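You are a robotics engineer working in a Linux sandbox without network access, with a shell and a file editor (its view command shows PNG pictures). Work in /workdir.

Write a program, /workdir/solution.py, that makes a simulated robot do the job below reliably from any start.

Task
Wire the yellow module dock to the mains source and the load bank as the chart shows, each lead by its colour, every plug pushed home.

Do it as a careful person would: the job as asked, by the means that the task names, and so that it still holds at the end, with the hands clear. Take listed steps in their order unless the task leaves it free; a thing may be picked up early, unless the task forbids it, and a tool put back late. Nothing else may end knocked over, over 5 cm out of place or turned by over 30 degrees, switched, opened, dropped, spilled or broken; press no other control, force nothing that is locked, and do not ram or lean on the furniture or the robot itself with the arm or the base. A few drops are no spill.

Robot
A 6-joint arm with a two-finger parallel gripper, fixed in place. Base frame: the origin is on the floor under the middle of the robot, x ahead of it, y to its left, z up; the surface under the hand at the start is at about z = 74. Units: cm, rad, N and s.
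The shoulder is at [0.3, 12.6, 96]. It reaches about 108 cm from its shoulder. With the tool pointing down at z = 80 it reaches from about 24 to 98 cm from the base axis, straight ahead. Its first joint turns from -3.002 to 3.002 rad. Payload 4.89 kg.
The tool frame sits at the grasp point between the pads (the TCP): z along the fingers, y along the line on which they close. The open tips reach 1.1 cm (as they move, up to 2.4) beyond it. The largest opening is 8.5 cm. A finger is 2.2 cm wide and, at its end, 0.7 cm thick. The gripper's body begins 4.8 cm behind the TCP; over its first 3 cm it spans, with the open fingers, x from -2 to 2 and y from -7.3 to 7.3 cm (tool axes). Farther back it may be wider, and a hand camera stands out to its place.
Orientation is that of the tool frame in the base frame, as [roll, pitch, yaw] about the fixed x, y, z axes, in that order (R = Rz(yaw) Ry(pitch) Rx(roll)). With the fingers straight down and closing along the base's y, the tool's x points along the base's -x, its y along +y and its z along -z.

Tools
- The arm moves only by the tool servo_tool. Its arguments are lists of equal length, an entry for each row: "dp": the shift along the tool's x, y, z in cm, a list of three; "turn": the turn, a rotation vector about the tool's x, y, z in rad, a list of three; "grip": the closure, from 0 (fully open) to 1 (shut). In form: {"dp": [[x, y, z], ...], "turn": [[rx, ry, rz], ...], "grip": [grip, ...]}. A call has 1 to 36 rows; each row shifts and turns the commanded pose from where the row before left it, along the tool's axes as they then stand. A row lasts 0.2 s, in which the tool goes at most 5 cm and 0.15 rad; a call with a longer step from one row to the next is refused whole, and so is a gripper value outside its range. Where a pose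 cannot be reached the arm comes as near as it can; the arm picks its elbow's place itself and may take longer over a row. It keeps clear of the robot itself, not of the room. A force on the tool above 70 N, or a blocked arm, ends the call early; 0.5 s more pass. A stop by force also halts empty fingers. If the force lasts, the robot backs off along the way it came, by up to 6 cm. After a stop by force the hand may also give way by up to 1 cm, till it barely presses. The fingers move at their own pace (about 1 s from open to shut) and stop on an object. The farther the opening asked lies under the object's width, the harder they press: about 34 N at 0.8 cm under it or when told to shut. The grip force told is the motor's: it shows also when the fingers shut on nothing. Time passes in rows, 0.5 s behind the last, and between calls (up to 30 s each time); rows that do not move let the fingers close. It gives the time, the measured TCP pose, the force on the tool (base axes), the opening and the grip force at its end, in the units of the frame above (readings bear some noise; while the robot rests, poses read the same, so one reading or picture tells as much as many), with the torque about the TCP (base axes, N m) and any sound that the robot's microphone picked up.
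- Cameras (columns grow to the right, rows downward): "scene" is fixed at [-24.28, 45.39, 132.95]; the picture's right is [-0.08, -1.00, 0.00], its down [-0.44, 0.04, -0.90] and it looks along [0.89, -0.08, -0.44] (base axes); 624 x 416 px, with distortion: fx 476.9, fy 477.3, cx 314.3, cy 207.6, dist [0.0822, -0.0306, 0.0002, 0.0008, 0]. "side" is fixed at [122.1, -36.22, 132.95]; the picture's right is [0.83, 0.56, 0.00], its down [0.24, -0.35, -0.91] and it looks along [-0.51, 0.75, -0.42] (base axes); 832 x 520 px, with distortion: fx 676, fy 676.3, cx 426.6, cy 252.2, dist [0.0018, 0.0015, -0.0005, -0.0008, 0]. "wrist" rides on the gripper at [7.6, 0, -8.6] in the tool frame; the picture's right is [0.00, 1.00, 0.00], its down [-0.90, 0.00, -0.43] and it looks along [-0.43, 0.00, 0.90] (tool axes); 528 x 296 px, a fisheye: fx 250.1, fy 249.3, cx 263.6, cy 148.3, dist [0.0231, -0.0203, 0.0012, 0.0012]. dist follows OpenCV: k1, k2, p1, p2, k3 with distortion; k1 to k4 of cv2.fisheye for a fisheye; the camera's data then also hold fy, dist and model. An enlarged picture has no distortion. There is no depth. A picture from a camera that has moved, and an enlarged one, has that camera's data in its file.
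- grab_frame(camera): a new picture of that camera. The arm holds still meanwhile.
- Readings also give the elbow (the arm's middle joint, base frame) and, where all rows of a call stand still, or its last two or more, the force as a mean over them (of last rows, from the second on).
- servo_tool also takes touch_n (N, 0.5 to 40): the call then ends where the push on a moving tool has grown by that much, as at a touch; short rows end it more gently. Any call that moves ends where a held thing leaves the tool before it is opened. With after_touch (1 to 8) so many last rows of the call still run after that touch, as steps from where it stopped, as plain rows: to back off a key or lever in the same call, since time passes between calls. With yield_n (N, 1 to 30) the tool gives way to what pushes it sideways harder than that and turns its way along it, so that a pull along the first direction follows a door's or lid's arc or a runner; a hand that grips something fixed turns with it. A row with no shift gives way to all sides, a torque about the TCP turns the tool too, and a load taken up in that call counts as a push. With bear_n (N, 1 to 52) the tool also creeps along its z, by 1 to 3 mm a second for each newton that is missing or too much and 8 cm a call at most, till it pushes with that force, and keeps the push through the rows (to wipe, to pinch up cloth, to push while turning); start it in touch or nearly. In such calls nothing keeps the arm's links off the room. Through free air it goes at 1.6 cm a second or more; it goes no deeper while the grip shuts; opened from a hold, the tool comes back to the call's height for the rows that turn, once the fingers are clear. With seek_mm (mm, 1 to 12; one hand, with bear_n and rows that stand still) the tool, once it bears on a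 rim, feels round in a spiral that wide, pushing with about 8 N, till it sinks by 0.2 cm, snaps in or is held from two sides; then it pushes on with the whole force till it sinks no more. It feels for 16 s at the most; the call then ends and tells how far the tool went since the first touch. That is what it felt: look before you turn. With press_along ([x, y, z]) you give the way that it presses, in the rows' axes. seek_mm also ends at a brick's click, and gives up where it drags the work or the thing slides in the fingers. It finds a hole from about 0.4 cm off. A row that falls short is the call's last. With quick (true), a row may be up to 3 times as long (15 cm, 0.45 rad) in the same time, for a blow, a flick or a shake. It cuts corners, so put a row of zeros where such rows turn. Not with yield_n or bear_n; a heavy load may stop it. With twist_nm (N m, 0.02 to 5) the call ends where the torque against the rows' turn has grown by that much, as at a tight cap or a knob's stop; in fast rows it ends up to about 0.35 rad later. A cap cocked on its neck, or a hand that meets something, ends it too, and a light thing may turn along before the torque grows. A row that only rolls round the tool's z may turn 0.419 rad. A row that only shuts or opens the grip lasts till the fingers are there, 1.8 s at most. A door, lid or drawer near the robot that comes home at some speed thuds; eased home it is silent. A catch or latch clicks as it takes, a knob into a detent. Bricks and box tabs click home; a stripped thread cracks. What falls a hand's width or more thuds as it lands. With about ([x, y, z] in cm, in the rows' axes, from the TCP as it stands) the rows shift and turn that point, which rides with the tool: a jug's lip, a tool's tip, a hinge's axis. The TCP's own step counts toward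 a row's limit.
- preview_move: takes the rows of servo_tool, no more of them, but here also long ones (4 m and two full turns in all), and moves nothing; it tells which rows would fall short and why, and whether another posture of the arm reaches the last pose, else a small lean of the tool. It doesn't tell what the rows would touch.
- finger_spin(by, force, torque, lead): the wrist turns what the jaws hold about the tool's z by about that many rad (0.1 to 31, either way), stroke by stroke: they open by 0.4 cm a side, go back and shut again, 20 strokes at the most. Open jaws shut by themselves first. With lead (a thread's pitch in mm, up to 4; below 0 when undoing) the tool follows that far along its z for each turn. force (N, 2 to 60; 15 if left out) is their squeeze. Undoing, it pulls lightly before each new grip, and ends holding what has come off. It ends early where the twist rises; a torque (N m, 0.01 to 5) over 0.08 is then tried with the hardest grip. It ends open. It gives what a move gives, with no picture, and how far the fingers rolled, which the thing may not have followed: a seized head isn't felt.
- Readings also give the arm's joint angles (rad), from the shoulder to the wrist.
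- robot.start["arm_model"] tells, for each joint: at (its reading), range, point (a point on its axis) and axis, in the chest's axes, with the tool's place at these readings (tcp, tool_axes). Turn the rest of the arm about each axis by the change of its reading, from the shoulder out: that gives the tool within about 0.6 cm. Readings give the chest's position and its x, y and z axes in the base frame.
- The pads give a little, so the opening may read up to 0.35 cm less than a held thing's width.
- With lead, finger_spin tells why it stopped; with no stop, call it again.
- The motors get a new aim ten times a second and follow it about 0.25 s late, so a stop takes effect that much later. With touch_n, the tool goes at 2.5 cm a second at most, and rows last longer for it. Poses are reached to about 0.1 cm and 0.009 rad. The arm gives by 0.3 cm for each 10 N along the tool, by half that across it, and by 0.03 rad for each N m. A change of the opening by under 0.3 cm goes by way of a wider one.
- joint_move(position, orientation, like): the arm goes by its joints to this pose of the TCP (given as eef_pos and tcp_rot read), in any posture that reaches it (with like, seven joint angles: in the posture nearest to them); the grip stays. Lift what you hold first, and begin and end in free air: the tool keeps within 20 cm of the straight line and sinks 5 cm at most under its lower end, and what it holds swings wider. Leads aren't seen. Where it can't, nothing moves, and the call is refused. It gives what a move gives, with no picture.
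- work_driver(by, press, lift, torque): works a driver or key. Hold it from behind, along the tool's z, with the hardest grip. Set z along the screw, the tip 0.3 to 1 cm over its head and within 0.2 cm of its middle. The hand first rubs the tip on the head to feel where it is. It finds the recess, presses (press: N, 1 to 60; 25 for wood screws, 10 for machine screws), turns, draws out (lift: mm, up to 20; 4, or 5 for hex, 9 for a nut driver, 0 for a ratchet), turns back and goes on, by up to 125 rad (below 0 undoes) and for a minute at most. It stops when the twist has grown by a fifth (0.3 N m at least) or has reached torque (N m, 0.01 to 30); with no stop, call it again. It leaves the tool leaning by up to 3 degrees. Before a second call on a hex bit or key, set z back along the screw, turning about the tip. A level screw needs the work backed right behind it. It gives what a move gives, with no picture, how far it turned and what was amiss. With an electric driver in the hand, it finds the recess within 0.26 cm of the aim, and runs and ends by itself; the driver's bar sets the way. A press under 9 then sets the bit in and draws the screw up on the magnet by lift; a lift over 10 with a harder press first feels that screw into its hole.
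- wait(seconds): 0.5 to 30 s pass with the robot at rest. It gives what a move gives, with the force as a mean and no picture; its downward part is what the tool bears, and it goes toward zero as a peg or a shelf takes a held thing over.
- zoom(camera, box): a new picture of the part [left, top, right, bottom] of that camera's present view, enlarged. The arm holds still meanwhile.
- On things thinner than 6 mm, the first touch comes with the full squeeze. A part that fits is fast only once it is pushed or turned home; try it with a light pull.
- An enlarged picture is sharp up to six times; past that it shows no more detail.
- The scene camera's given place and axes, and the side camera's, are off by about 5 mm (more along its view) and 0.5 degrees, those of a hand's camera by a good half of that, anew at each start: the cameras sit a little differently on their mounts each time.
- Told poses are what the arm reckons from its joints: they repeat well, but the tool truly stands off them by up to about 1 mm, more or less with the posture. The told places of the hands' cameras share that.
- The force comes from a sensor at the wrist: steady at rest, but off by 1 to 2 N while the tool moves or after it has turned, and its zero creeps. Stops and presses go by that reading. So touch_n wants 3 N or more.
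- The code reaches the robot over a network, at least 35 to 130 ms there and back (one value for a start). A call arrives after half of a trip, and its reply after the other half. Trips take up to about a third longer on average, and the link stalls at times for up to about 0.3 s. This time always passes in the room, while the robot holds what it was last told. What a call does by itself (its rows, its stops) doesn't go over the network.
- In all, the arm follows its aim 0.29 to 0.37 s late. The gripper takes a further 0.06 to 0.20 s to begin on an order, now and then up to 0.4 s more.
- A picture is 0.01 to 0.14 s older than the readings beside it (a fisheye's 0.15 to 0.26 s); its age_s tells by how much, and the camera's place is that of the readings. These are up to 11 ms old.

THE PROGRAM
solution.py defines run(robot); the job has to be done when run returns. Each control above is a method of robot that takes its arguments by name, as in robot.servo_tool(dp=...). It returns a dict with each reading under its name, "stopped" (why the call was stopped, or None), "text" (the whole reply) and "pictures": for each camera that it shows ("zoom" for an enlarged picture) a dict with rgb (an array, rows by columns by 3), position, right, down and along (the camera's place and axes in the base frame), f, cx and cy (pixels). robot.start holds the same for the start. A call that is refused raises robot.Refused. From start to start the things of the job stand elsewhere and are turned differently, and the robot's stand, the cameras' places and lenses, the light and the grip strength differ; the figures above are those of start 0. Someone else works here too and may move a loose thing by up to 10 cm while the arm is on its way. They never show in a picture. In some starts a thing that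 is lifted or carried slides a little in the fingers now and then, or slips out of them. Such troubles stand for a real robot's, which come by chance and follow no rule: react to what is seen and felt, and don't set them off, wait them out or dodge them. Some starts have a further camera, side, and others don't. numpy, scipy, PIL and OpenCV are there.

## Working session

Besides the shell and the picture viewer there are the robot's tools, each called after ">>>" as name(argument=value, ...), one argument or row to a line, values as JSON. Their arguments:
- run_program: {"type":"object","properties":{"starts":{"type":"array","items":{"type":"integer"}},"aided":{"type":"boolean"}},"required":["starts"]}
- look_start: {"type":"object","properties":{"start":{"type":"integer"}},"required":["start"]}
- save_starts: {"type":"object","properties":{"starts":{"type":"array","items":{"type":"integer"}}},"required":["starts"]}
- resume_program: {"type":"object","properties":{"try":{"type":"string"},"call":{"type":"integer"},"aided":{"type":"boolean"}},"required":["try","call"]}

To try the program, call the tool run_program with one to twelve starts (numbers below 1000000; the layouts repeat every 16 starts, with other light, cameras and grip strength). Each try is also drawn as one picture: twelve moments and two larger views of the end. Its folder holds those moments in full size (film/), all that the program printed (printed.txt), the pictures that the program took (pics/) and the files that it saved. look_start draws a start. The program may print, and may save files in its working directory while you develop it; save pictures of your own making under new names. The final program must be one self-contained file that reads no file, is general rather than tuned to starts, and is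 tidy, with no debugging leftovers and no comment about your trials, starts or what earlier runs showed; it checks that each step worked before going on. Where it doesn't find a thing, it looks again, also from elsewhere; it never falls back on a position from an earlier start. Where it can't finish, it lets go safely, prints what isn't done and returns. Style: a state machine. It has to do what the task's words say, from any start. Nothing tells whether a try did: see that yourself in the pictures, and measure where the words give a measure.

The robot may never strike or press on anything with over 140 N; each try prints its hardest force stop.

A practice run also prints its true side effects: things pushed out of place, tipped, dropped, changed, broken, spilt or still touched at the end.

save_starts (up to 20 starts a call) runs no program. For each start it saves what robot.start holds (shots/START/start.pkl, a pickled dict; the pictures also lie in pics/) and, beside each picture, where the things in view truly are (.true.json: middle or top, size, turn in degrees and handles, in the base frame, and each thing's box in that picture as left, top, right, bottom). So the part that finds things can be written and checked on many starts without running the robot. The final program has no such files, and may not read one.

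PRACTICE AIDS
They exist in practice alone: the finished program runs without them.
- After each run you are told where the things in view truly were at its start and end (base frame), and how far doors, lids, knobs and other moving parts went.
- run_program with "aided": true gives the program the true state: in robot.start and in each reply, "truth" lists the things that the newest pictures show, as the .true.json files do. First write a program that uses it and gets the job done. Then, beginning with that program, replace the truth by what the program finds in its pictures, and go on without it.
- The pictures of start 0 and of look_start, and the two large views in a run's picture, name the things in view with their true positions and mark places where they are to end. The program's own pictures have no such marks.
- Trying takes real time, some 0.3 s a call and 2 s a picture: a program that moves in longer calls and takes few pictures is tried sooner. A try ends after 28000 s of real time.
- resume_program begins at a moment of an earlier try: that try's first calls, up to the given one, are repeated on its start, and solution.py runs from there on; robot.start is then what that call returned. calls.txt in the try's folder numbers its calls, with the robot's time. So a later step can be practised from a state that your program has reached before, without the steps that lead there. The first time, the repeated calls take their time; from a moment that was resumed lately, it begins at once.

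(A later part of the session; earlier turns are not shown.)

```bash
cd /workdir; ls -R runs/002_start0; cat runs/002_start0/calls.txt; grep -v "'name'" runs/002_start0/printed.txt | cut -c1-700; grep "would fall" runs/002_start0/printed.txt | cut -c1-600
```

```text
runs/002_start0:
calls.txt
film
film.png
pics
printed.txt
solution.py

runs/002_start0/film:
00_0s.png
01_0s.png
02_0s.png
03_0s.png
04_0s.png
05_0s.png
06_3s.png
07_3s.png
08_3s.png
09_3s.png
10_3s.png
11_3s.png

runs/002_start0/pics:
000_scene.json
000_scene.png
000_side.json
000_side.png
000_wrist.json
000_wrist.png
001_zoom.json
001_zoom.png
002_zoom.json
002_zoom.png
003_zoom.json
003_zoom.png
004_zoom.json
004_zoom.png
005_zoom.json
005_zoom.png
006_zoom.json
006_zoom.png
009_wrist.json
009_wrist.png
1 0.1 s zoom
2 0.3 s zoom
3 0.4 s zoom
4 0.6 s zoom
5 0.7 s zoom
6 0.9 s zoom
7 2.6 s servo_tool
8 2.7 s preview_move
9 2.9 s grab_frame
['Refused', 'start']
2.33 times; it has an f, cx and cy of its own
{'position': array([-24.28,  45.39, 132.95]), 'right': array([-0.0849, -0.9964,  0.    ]), 'down': array([-0.438 ,  0.0373, -0.8982]), 'along': array([ 0.8949, -0.0762, -0.4396]), 'f': 1109.8, 'cx': 687.7, 'cy': 17.5, 'age_s': 0.034} (414, 624, 3)
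5.07 times; it has an f, cx and cy of its own
{'position': array([ 31.88,  29.97, 120.31]), 'right': array([-1.2e-03,  1.0e+00,  3.0e-04]), 'down': array([0.9025, 0.001 , 0.4307]), 'along': array([ 4.307e-01,  7.000e-04, -9.025e-01]), 'f': 1269.2, 'cx': 337.4, 'cy': 415.3, 'age_s': 0.177} (528, 528, 3)
0.49 times; it has an f, cx and cy of its own
{'position': array([ 31.88,  29.97, 120.31]), 'right': array([-1.2e-03,  1.0e+00,  3.0e-04]), 'down': array([0.9025, 0.001 , 0.4307]), 'along': array([ 4.307e-01,  7.000e-04, -9.025e-01]), 'f': 123.1, 'cx': 263.8, 'cy': 263.8, 'age_s': 0.16} (528, 528, 3)
1.76 times; it has an f, cx and cy of its own
{'position': array([ 31.88,  29.97, 120.31]), 'right': array([-1.2e-03,  1.0e+00,  3.0e-04]), 'down': array([0.9025, 0.0011, 0.4308]), 'along': array([ 4.308e-01,  7.000e-04, -9.025e-01]), 'f': 440.6, 'cx': 262.8, 'cy': 264.5, 'age_s': 0.187} (528, 528, 3)
time_s: 2.6
eef_pos: [39.44, 30.01, 110.61]
tcp_rot: [3.141, -0.002, -3.141]
force: [0.0, 0.3, 0.2]
wrist_torque: [-0.05, -0.02, 0.03]
grip_width: 4.29
finger_force: 0.1
joint angles: [0.429, -0.145, 0.0, 1.798, 1.653, 1.571, 0.429]
elbow: [0.11, -1.9, 138.11]
joints allow a turn about the tool's z of: [2.618, -3.491]
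chest position: [-0.0, 0.02, 96.0]
chest axes: [[1.0, 0.0, 0.0], [0.0, 1.0, 0.0], [0.0, 0.0, 1.0]] ['stopped', 'text', 'time_s', 'eef_pos', 'tcp_rot', 'force', 'wrist_torque', 'grip_width', 'finger_force', 'joint angles', 'elbow', "joints allow a turn about the tool's z of", 'chest position', 'chest axes', 'truth', 'pictures'] []
taken ['stopped', 'text', 'taken', 'truth', 'pictures'] ['wrist']
{'stopped': None, 'text': "would fall short: row 2 (row 2: the arm would meet the robot's body; short by 85.0 cm and 0.0 rad; another posture of the arm reaches the last pose)", 'would fall short': "row 2 (row 2: the arm would meet the robot's body; short by 85.0 cm and 0.0 rad; another posture of the arm reaches the last pose)", 'truth': [{'name': 'yellow power lead', 'centre': [42.4, 56.1, 74.3], 'corners': [[49.9, 45.1, 74.7], [52.7, 47.9, 74.7], [36.7, 66.4, 74.2], [34.3, 64.4, 74.2]], 'top_z': 74.7}, {'name': 'yellow test plug', 'centre': [52.5, 42.9, 74.7], 'size': [1.5, 1.5, 7.2], 'yaw'
```

```bash
cd /workdir; cat > mont.py <<'E'
import sys,numpy as np,cv2
from PIL import Image
def mont(files,out,cols=3,w=None,label=True):
    ims=[]
    for f in files:
        i=np.array(Image.open(f).convert('RGB')) if isinstance(f,str) else f.copy()
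        if w: i=cv2.resize(i,(w,int(i.shape[0]*w/i.shape[1])),interpolation=cv2.INTER_AREA)
        if label and isinstance(f,str): cv2.putText(i,f.split('/')[-1][:-4],(3,14),0,0.45,(255,0,255),1)
        ims.append(i)
    H=max(i.shape[0] for i in ims);W=max(i.shape[1] for i in ims)
    rows=(len(ims)+cols-1)//cols
    o=np.zeros((rows*H,cols*W,3),np.uint8)
    for k,i in enumerate(ims): o[k//cols*H:k//cols*H+i.shape[0],k%cols*W:k%cols*W+i.shape[1]]=i
    Image.fromarray(o).save(out)
if __name__=='__main__':
    mont(sys.argv[4:],sys.argv[1],int(sys.argv[2]),int(sys.argv[3]) or None)
E
python3 mont.py pics/a.png 3 0 runs/002_start0/pics/00[1-6]_zoom.png
```

```text
(no output)
```

View /workdir/pics/a.png

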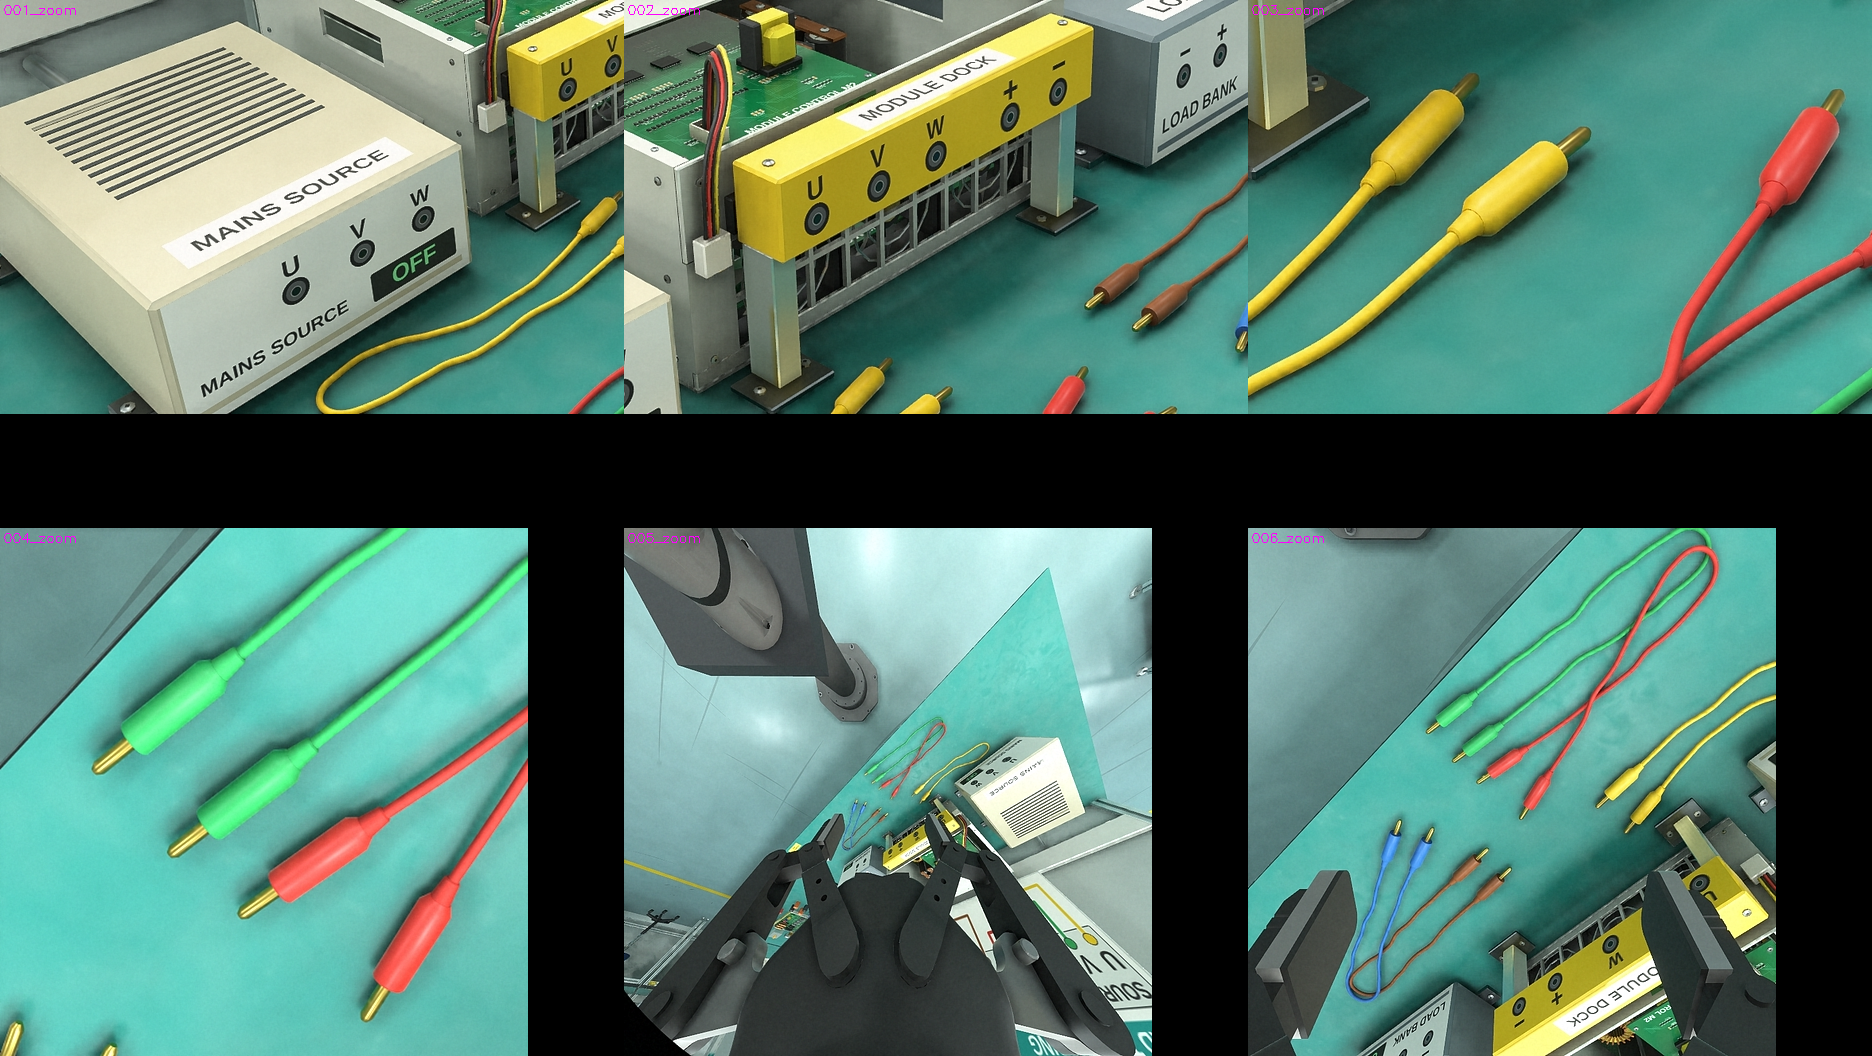

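```bash
cd /workdir; cat > lib0.py <<'E'
import numpy as np, cv2
from scipy.spatial.transform import Rotation as Rot
CAM=np.array([7.6,0,-8.6])
def tool_R(heading,lean=0.0):
    f=np.array([np.cos(heading),np.sin(heading),0]);u=np.array([0,0,1.0])
    z=f*np.sin(lean)-u*np.cos(lean); x=-f*np.cos(lean)-u*np.sin(lean)
    return np.column_stack([x,np.cross(z,x),z])
class Arm:
    def __init__(s,robot):
        s.r=robot; s.grip=0.0; s.take(robot.start)
    def take(s,r):
        s.last=r; s.p=np.array(r['eef_pos']); s.R=Rot.from_euler('xyz',r['tcp_rot']).as_matrix()
    def move(s,p,R=None,grip=None,step=4.0,rot=0.12,hold=0,**kw):
        R=s.R if R is None else R
        if grip is not None: s.grip=grip
        p=np.array(p,float)
        rv=Rot.from_matrix(s.R.T@R).as_rotvec()
        n=max(1,int(np.ceil(max(np.linalg.norm(p-s.p)/step,np.linalg.norm(rv)/rot))))
        dp=[];tu=[];Rk=s.R.copy()
        for k in range(n):
            dp.append((Rk.T@(p-s.p)/n).tolist());tu.append((rv/n).tolist());Rk=Rk@Rot.from_rotvec(rv/n).as_matrix()
        dp+=[[0,0,0]]*hold;tu+=[[0,0,0]]*hold
        for k in range(0,len(dp),36):
            r=s.r.servo_tool(dp=dp[k:k+36],turn=tu[k:k+36],grip=[s.grip]*len(dp[k:k+36]),**kw); s.take(r)
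            if r['stopped']: print('stopped',r['stopped']);break
        return r
E
cat lib0.py > solution.py; cat >> solution.py <<'E'
def run(robot):
    a=Arm(robot)
    h=np.radians(45)
    f=np.array([np.cos(h),np.sin(h),0]);l=np.array([-f[1],f[0],0])
    c=np.array([67,38,0.])
    for s,back,z,lean in [(0,14,98,0.5),(0,12,90,0.7),(8,10,90,0.7),(-8,10,90,0.7),(27,12,86,0.7),(27,14,98,0.5),(-24,12,86,0.7),(-24,14,98,0.5)]:
        r=a.move(c+l*s-f*back+[0,0,z],tool_R(h,lean)); print(r['text'])
        robot.zoom(camera='wrist',box=[132,74,396,222])
E
python3 - <<'E'
import pickle,numpy as np
s=pickle.load(open('/workdir/shots/0/start.pkl','rb'))
import json
def ray(j,u,v):
    c=json.load(open(j)); d=np.array(c['right'])*(u-c['cx'])/c['f']+np.array(c['down'])*(v-c['cy'])/c['f']+np.array(c['along'])
    return np.array(c['position']),d/np.linalg.norm(d)
def tri(rs):
    A=sum(np.eye(3)-np.outer(d,d) for p,d in rs);b=sum((np.eye(3)-np.outer(d,d))@p for p,d in rs);return np.linalg.solve(A,b)
P='/workdir/runs/002_start0/pics/'
for a,b in [((817-624,217),(1699-1248,885-528)),((936-624,155),(1611-1248,943-528)),((1010-624,116),(1555-1248,982-528)),((1058-624,91),(1519-1248,1006-528))]:
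    print(tri([ray(P+'002_zoom.json',*a),ray(P+'006_zoom.json',*b)]))
E
```

```text
[58.37804613 48.39627603 85.86381371]
[65.52326101 40.55956605 86.16035916]
[71.14724668 35.03952995 86.11841101]
[74.72361213 31.17286047 86.25152008]
```

>>> run_program(
  starts=[0],
)

```text
start 0: the program ran to its end; ended at 19 s after 16 calls; force stops 0; side effects: none; picture: runs/003_start0/film.png
truly, at the start (base frame, cm): yellow power lead middle [42.4, 56.1, 74.3]; yellow test plug middle [52.5, 42.9, 74.7], turned -131.0 degrees; yellow test plug middle [55.6, 46.2, 74.7], turned -121.0 degrees; green power lead middle [35.2, 38.4, 74.3]; green test plug middle [43.9, 24.0, 74.7], turned -143.0 degrees; green test plug middle [47.3, 26.7, 74.7], turned -142.0 degrees; red power lead middle [39.0, 41.5, 74.7]; red test plug middle [49.9, 29.4, 74.7], turned -143.0 degrees; red test plug middle [53.7, 33.3, 74.7], turned -119.0 degrees; brown power lead middle [77.7, 15.7, 74.3]; brown test plug middle [63.7, 25.2, 74.7], turned -133.0 degrees; brown test plug middle [66.6, 28.1, 74.7], turned -132.0 degrees; blue power lead middle [76.3, 11.5, 74.5]; blue test plug middle [60.3, 15.8, 74.7], turned 67.0 degrees; blue test plug middle [61.3, 19.5, 74.7], turned 63.0 degrees
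truly, at the end (base frame, cm): yellow power lead middle [42.4, 56.1, 74.3]; yellow test plug middle [52.5, 42.9, 74.7], turned -131.0 degrees; yellow test plug middle [55.6, 46.2, 74.7], turned -121.0 degrees; green power lead middle [35.2, 38.4, 74.3]; green test plug middle [43.9, 24.0, 74.7], turned -143.0 degrees; green test plug middle [47.3, 26.7, 74.7], turned -142.0 degrees; red power lead middle [39.0, 41.5, 74.7]; red test plug middle [49.9, 29.4, 74.7], turned -143.0 degrees; red test plug middle [53.7, 33.3, 74.7], turned -119.0 degrees; brown power lead middle [77.7, 15.7, 74.3]; brown test plug middle [63.7, 25.2, 74.7], turned -133.0 degrees; brown test plug middle [66.6, 28.1, 74.7], turned -132.0 degrees; blue power lead middle [76.3, 11.5, 74.5]; blue test plug middle [60.3, 15.8, 74.7], turned 67.0 degrees; blue test plug middle [61.3, 19.5, 74.7], turned 63.0 degrees
t: [3.142, 0.703, -2.356]
force: [2.5, -5.5, -3.7]
wrist_torque: [0.83, -0.02, 0.57]
grip_width: 8.51
finger_force: 0.0
joint angles: [0.298, 0.353, 0.0, 2.243, 3.239, 1.264, -0.384]
elbow: [19.79, 5.0, 135.89]
joints allow a turn about the tool's z of: [3.316, -2.618]
chest position: [-0.0, 0.03, 96.0]
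chest axes: [[1.0, 0.0001, 0.0], [-0.0001, 1.0, -0.0001], [0.0, 0.0001, 1.0]]
time_s: 7.1
eef_pos: [65.66, 25.25, 90.03]
tcp_rot: [3.137, 0.703, -2.356]
force: [2.8, -6.3, -3.7]
wrist_torque: [0.91, 0.01, 0.61]
grip_width: 8.51
finger_force: 0.1
joint angles: [0.014, 0.414, 0.0, 2.094, 3.051, 1.098, -0.639]
elbow: [23.07, 0.9, 134.9]
joints allow a turn about the tool's z of: [3.665, -2.269]
chest position: [0.01, 0.02, 96.0]
chest axes: [[1.0, -0.0001, -0.0001], [0.0001, 1.0, 0.0], [0.0001, 0.0, 1.0]]
time_s: 9.8
eef_pos: [39.42, 48.71, 85.87]
tcp_rot: [-3.135, 0.698, -2.351]
force: [2.5, -5.5, -4.2]
wrist_torque: [0.88, -0.05, 0.53]
grip_width: 8.51
finger_force: 0.1
joint angles: [0.726, 0.459, 0.0, 2.281, 3.438, 1.538, -0.049]
elbow: [19.57, 13.01, 134.1]
joints allow a turn about the tool's z of: [2.967, -2.967]
chest position: [-0.01, 0.02, 96.0]
chest axes: [[1.0, 0.0001, 0.0001], [-0.0001, 1.0, 0.0], [-0.0001, 0.0, 1.0]]
time_s: 11.5
eef_pos: [38.0, 47.19, 98.03]
tcp_rot: [3.14, 0.503, -2.361]
force: [2.5, -5.0, -4.2]
wrist_torque: [0.84, 0.07, 0.39]
grip_width: 8.51
finger_force: 0.0
joint angles: [0.726, 0.089, 0.0, 2.136, 2.728, 1.543, -0.049]
elbow: [8.41, 3.01, 138.31]
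joints allow a turn about the tool's z of: [2.967, -2.967]
chest position: [-0.01, 0.01, 96.0]
chest axes: [[1.0, 0.0, 0.0], [0.0, 1.0, 0.0], [0.0, 0.0, 1.0]]
time_s: 16.1
eef_pos: [75.49, 12.66, 86.0]
tcp_rot: [3.14, 0.694, -2.356]
force: [2.4, -6.0, -3.9]
wrist_torque: [0.94, -0.04, 0.57]
grip_width: 8.51
finger_force: 0.1
joint angles: [-0.202, 0.592, 0.0, 1.883, 2.906, 1.005, -0.862]
elbow: [29.39, -4.09, 131.32]
joints allow a turn about the tool's z of: [3.84, -2.094]
chest position: [-0.0, 0.02, 96.0]
chest axes: [[1.0, 0.0, 0.0], [0.0, 1.0, 0.0], [0.0, 0.0, 1.0]]
time_s: 18.7
eef_pos: [74.05, 11.1, 97.99]
tcp_rot: [-3.141, 0.503, -2.356]
force: [1.9, -5.6, -3.5]
wrist_torque: [0.85, 0.0, 0.35]
grip_width: 8.51
finger_force: 0.0
joint angles: [-0.178, 0.358, 0.0, 1.738, 2.4, 1.164, -0.899]
elbow: [20.69, -1.9, 135.79]
joints allow a turn about the tool's z of: [3.84, -2.094]
chest position: [-0.0, 0.02, 96.0]
chest axes: [[1.0, 0.0, 0.0], [0.0, 1.0, 0.0], [0.0, 0.0, 1.0]]
```

```bash
cd /workdir; python3 mont.py pics/a.png 4 460 runs/003_start0/pics/*_zoom.png
```

```text
(no output)
```

View /workdir/pics/a.png

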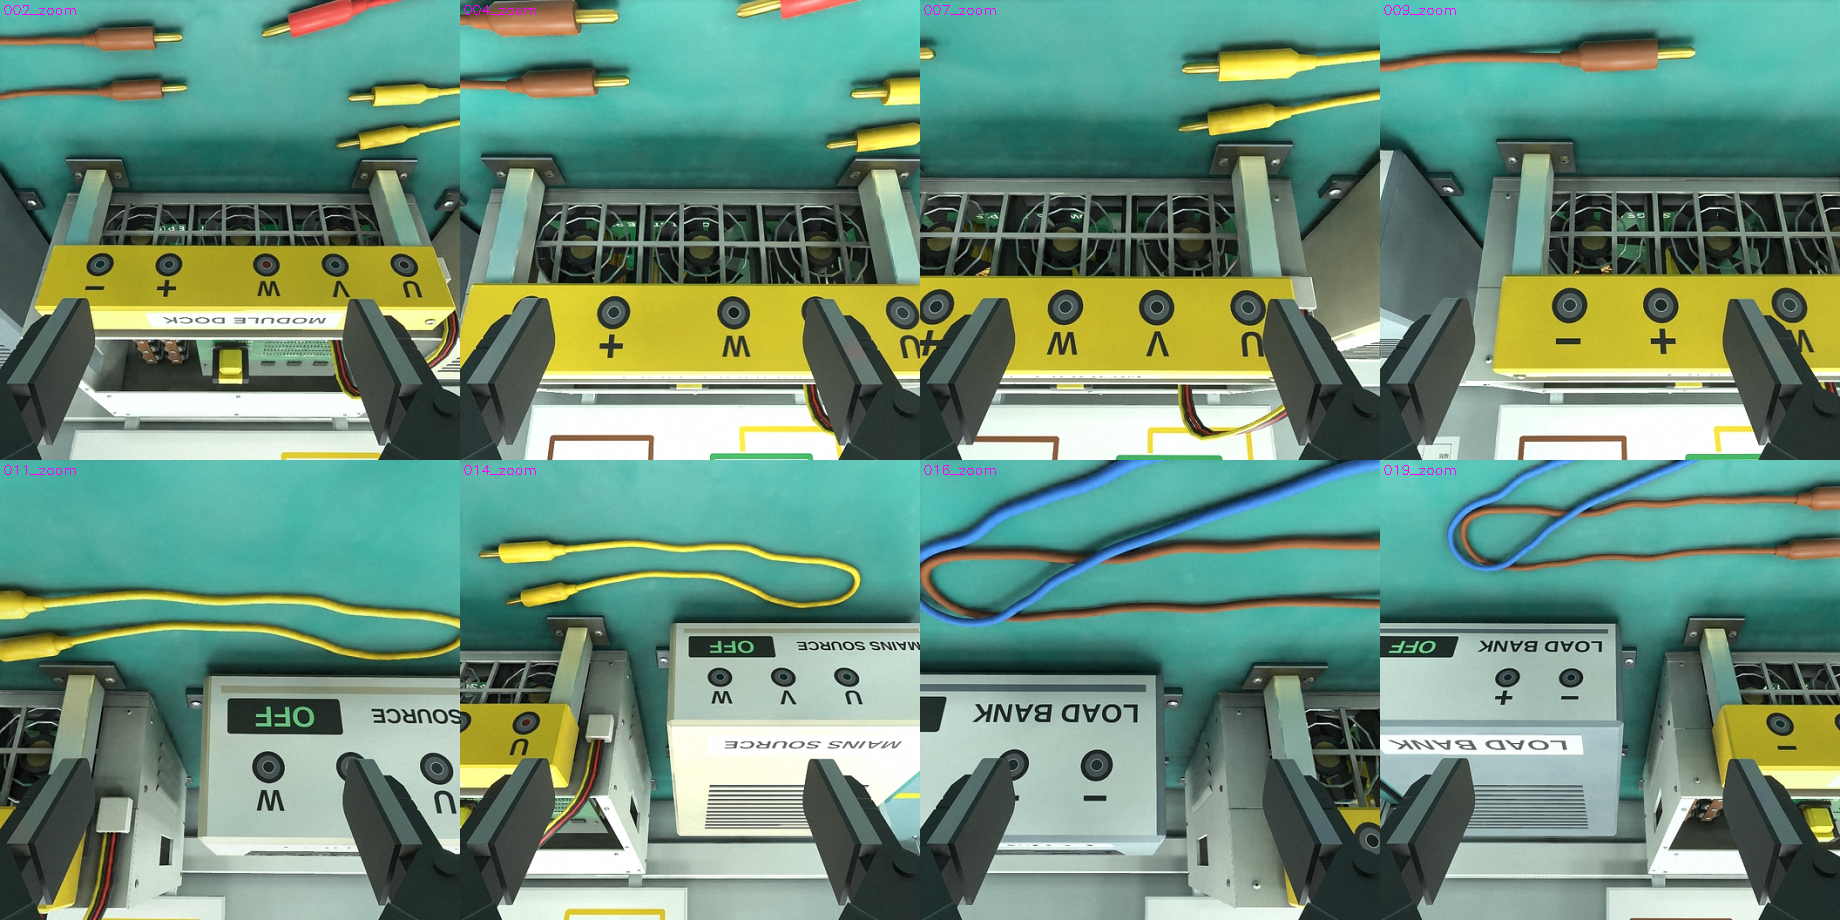

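View /workdir/runs/003_start0/film.png

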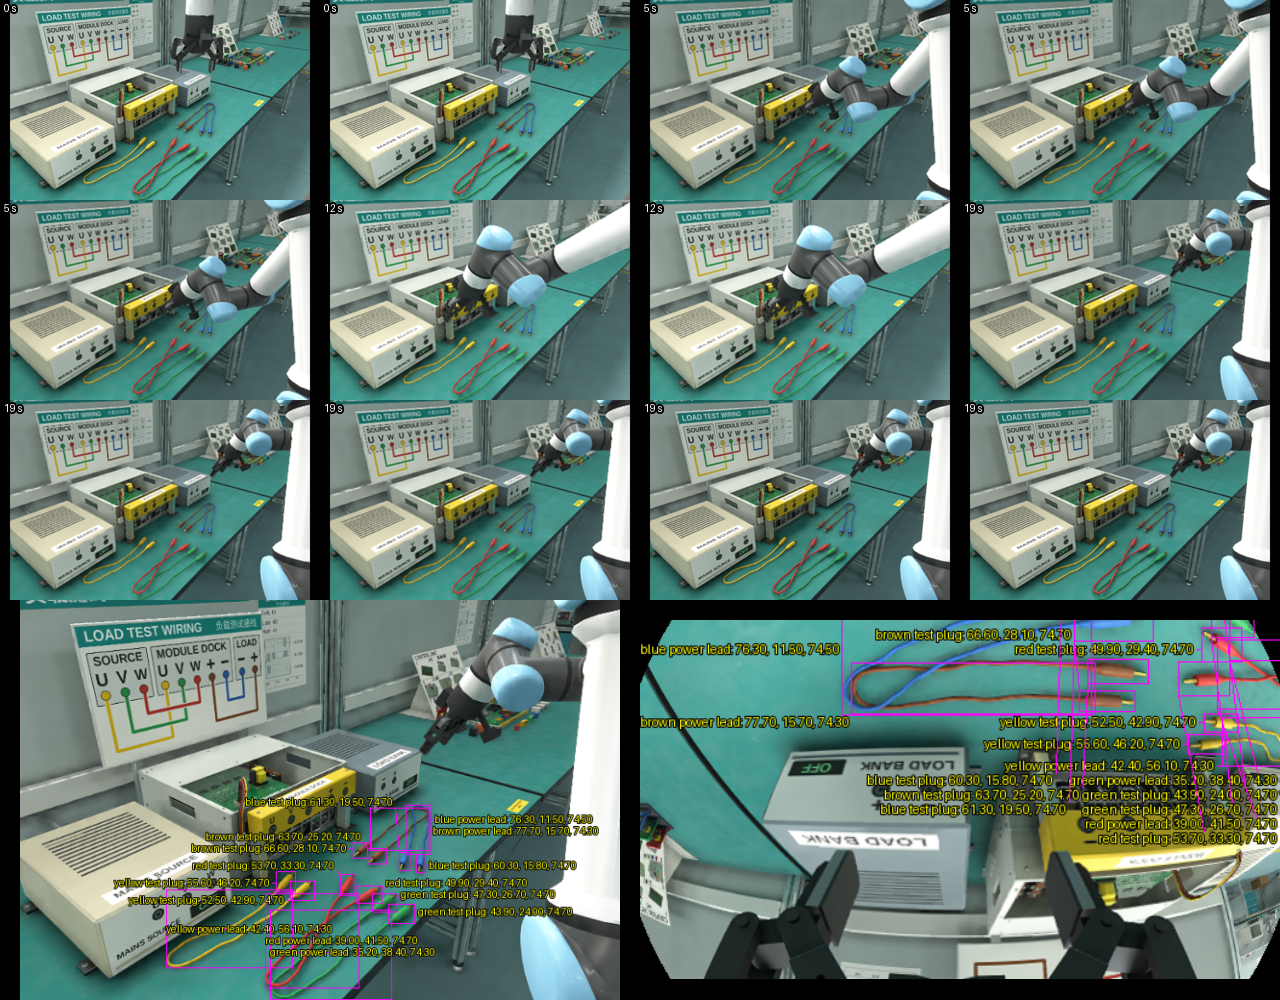

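```bash
cd /workdir; cat >> lib0.py <<'E'
def proj(c,P):
    d=np.asarray(P,float)-c['position']; z=d@c['along']
    return np.stack([c['cx']+c['f']*(d@c['right'])/z,c['cy']+c.get('fy',c['f'])*(d@c['down'])/z],-1)
def zoom_at(robot,cam,c,P,half):
    u,v=proj(c,P); return robot.zoom(camera=cam,box=[u-half,v-half*0.66,u+half,v+half*0.66])
E
cat lib0.py > solution.py; cat >> solution.py <<'E'
def run(robot):
    a=Arm(robot)
    sc=robot.start['pictures']['scene']
    d=sc['position']*[1,1,0]
    P=np.array([22,38,120.])
    h0=np.arctan2(*(P-sc['position'])[1::-1])
    for dh,g in [(0,0),(0,0.62),(0,0.85),(np.pi/2,0.62),(np.pi,0.62),(-np.pi/2,0.62)]:
        if dh==-np.pi/2: a.move(P,tool_R(h0+np.pi/2)); a.move(P,tool_R(h0))
        r=a.move(P,tool_R(h0+dh),grip=g,hold=4); print(r['eef_pos'],r['tcp_rot'],r['grip_width'],r['force'],r['joint angles'])
        u,v=proj(sc,P+[0,0,8])
        robot.zoom(camera='scene',box=[u-200,max(0,v-133),u+200,max(0,v-133)+266])
    h=np.radians(43.5)
    f=np.array([np.cos(h),np.sin(h),0]);l=np.array([-f[1],f[0],0])
    S=np.array([65.5,40.6,86.1])
    a.move(S-f*15+[0,0,15],tool_R(h,0.3),grip=0.0)
    for dh,lean in [(0,0.7),(0,0.2),(0.6,0.5)]:
        R=tool_R(h+dh,lean); look=R@np.array([-0.43,0,0.9]); 
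        c=S-look*22
        r=a.move(c-R@CAM,R,hold=2); print(r['eef_pos'],r['tcp_rot'],r['grip_width'],r['force'],r['joint angles'])
        robot.zoom(camera='wrist',box=[263-30,148-30,263+30,148+30])
    for k in range(4):
        r=robot.servo_tool(dp=[[0,0,0]],turn=[[0,0,0]],grip=[0]);print(r['eef_pos'],r['tcp_rot'])
    for k in range(4):
        r=robot.servo_tool(dp=[[0,0,-0.1]],turn=[[0,0,0]],grip=[0]);print(r['eef_pos'],r['tcp_rot'])
E
```

```text
(no output)
```

>>> run_program(
  starts=[0],
)

```text
start 0: the program ran to its end; ended at 47 s after 29 calls; force stops 0; side effects: none; picture: runs/004_start0/film.png
truly, at the start (base frame, cm): yellow power lead middle [42.4, 56.1, 74.3]; yellow test plug middle [52.5, 42.9, 74.7], turned -131.0 degrees; yellow test plug middle [55.6, 46.2, 74.7], turned -121.0 degrees; green power lead middle [35.2, 38.4, 74.3]; green test plug middle [43.9, 24.0, 74.7], turned -143.0 degrees; green test plug middle [47.3, 26.7, 74.7], turned -142.0 degrees; red power lead middle [39.0, 41.5, 74.7]; red test plug middle [49.9, 29.4, 74.7], turned -143.0 degrees; red test plug middle [53.7, 33.3, 74.7], turned -119.0 degrees; brown power lead middle [77.7, 15.7, 74.3]; brown test plug middle [63.7, 25.2, 74.7], turned -133.0 degrees; brown test plug middle [66.6, 28.1, 74.7], turned -132.0 degrees; blue power lead middle [76.3, 11.5, 74.5]; blue test plug middle [60.3, 15.8, 74.7], turned 67.0 degrees; blue test plug middle [61.3, 19.5, 74.7], turned 63.0 degrees
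truly, at the end (base frame, cm): yellow power lead middle [42.4, 56.1, 74.3]; yellow test plug middle [52.5, 42.9, 74.7], turned -131.0 degrees; yellow test plug middle [55.6, 46.2, 74.7], turned -121.0 degrees; green power lead middle [35.2, 38.4, 74.3]; green test plug middle [43.9, 24.0, 74.7], turned -143.0 degrees; green test plug middle [47.3, 26.7, 74.7], turned -142.0 degrees; red power lead middle [39.0, 41.5, 74.7]; red test plug middle [49.9, 29.4, 74.7], turned -143.0 degrees; red test plug middle [53.7, 33.3, 74.7], turned -119.0 degrees; brown power lead middle [77.7, 15.7, 74.3]; brown test plug middle [63.7, 25.2, 74.7], turned -133.0 degrees; brown test plug middle [66.6, 28.1, 74.7], turned -132.0 degrees; blue power lead middle [76.3, 11.5, 74.5]; blue test plug middle [60.3, 15.8, 74.7], turned 67.0 degrees; blue test plug middle [61.3, 19.5, 74.7], turned 63.0 degrees; docked power module middle [81.9, 55.0, 84.2], turned -45.0 degrees
[22.01, 38.04, 120.01] [-3.138, 0.0, 2.988] 8.51 [0.0, 0.1, 0.7] [0.843, -0.223, 0.0, 1.62, 1.393, 1.573, 0.997]
[21.99, 38.0, 119.98] [3.138, -0.002, 2.978] 3.29 [0.0, 1.0, 0.6] [0.84, -0.23, 0.0, 1.627, 1.4, 1.567, 1.004]
[22.0, 38.01, 119.98] [-3.136, 0.0, 2.986] 1.29 [-0.7, 1.3, 0.2] [0.843, -0.225, 0.0, 1.621, 1.393, 1.574, 0.998]
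[21.99, 38.01, 120.0] [-3.141, 0.005, -1.735] 3.18 [2.2, -7.1, -4.9] [0.84, -0.232, 0.0, 1.628, 1.401, 1.569, -0.567]
[22.0, 38.03, 119.99] [-3.138, 0.002, -0.157] 3.18 [3.1, -11.2, -7.4] [0.84, -0.229, 0.0, 1.627, 1.398, 1.567, -2.145]
[22.07, 38.05, 119.96] [3.14, 0.002, 1.419] 3.18 [-2.4, 8.5, 5.5] [0.843, -0.225, 0.0, 1.623, 1.396, 1.573, 2.566]
[59.22, 34.68, 93.42] [3.138, 0.7, -2.388] 8.51 [2.2, -5.7, -3.5] [0.237, 0.319, 0.0, 2.133, 3.082, 1.243, -0.412]
[62.59, 37.8, 96.75] [-3.14, 0.201, -2.382] 8.51 [1.3, -4.6, -2.6] [0.363, 0.4, 0.0, 1.607, 2.192, 1.496, -0.389]
[63.96, 33.76, 95.11] [-3.14, 0.497, -1.784] 8.51 [3.4, -7.4, -5.3] [0.159, 0.374, 0.0, 1.766, 2.335, 1.112, -1.152]
[63.95, 33.77, 95.11] [-3.14, 0.496, -1.784]
[63.96, 33.77, 95.11] [-3.14, 0.496, -1.784]
[63.96, 33.77, 95.11] [-3.14, 0.496, -1.784]
[63.96, 33.77, 95.11] [-3.14, 0.496, -1.784]
[63.96, 33.77, 95.11] [-3.14, 0.496, -1.784]
[63.95, 33.66, 95.2] [-3.14, 0.496, -1.784]
[63.94, 33.66, 95.33] [-3.14, 0.496, -1.784]
[63.92, 33.56, 95.43] [-3.14, 0.496, -1.784]
```

```bash
cd /workdir; python3 mont.py pics/a.png 3 0 runs/004_start0/pics/*_zoom.png
```

```text
(no output)
```

View /workdir/pics/a.png

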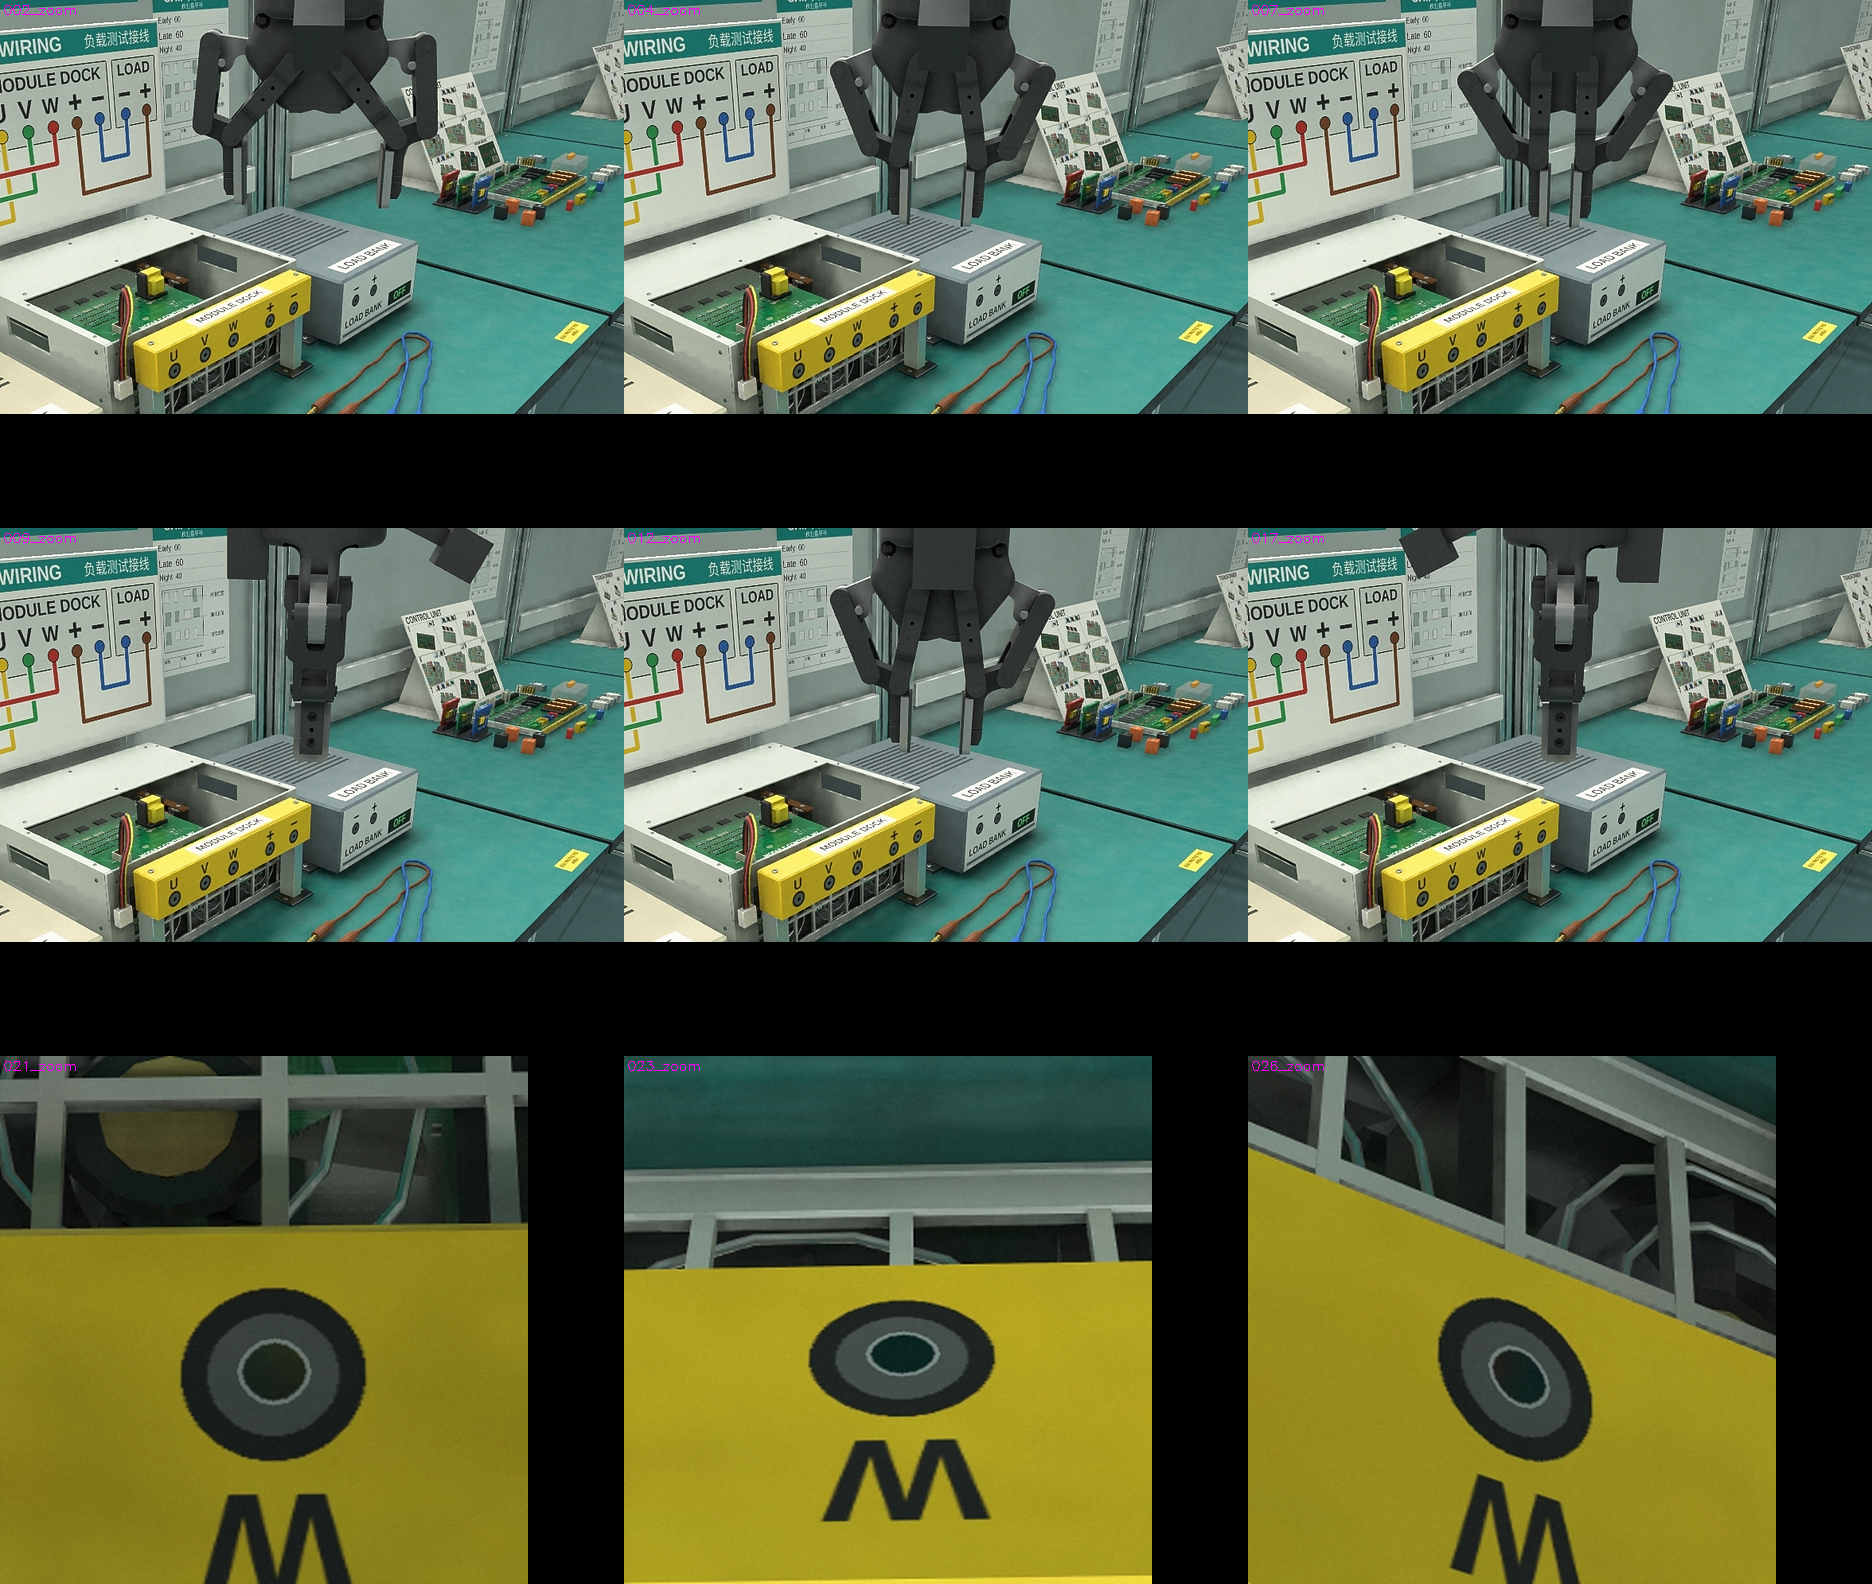

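```bash
cd /workdir; cat > lib1.py <<'E'
import numpy as np, cv2, json
from PIL import Image
from scipy.spatial.transform import Rotation as Rot
from scipy.optimize import least_squares
def load(p):
    c=json.load(open(p[:-4]+'.json'))
    for k in ('position','right','down','along'): c[k]=np.array(c[k])
    c['rgb']=np.array(Image.open(p).convert('RGB')); return c
def proj(c,P):
    d=np.asarray(P,float)-c['position']; z=d@c['along']
    return np.stack([c['cx']+c['f']*(d@c['right'])/z,c['cy']+c.get('fy',c['f'])*(d@c['down'])/z],-1)
def ray(c,uv):
    uv=np.asarray(uv,float)
    d=((uv[...,0:1]-c['cx'])/c['f'])*c['right']+((uv[...,1:2]-c['cy'])/c['f'])*c['down']+c['along']
    return d/np.linalg.norm(d,axis=-1,keepdims=True)
def sample(img,uv):
    uv=uv.astype(np.float32)
    return cv2.remap(img,uv[...,0],uv[...,1],cv2.INTER_LINEAR)
def rect(c,o,a,b,ra,rb,res):
    A,B=np.meshgrid(np.arange(ra[0],ra[1],1/res),np.arange(rb[0],rb[1],1/res))
    return sample(c['rgb'],proj(c,o+A[...,None]*a+B[...,None]*b))
E
python3 - <<'E'
from lib1 import *
import glob
from mont import mont
h=np.radians(44);f=np.array([np.cos(h),np.sin(h),0]);l=np.array([-f[1],f[0],0])
S=np.array([65.5,40.6,86.1])
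out=[]
for p in sorted(glob.glob('runs/003_start0/pics/*zoom.png')):
    c=load(p); out.append(rect(c,S,-l,np.array([0,0,-1.]),(-45,45),(-7,13),10))
mont(out,'pics/a.png',2)
E
```

```text
(no output)
```

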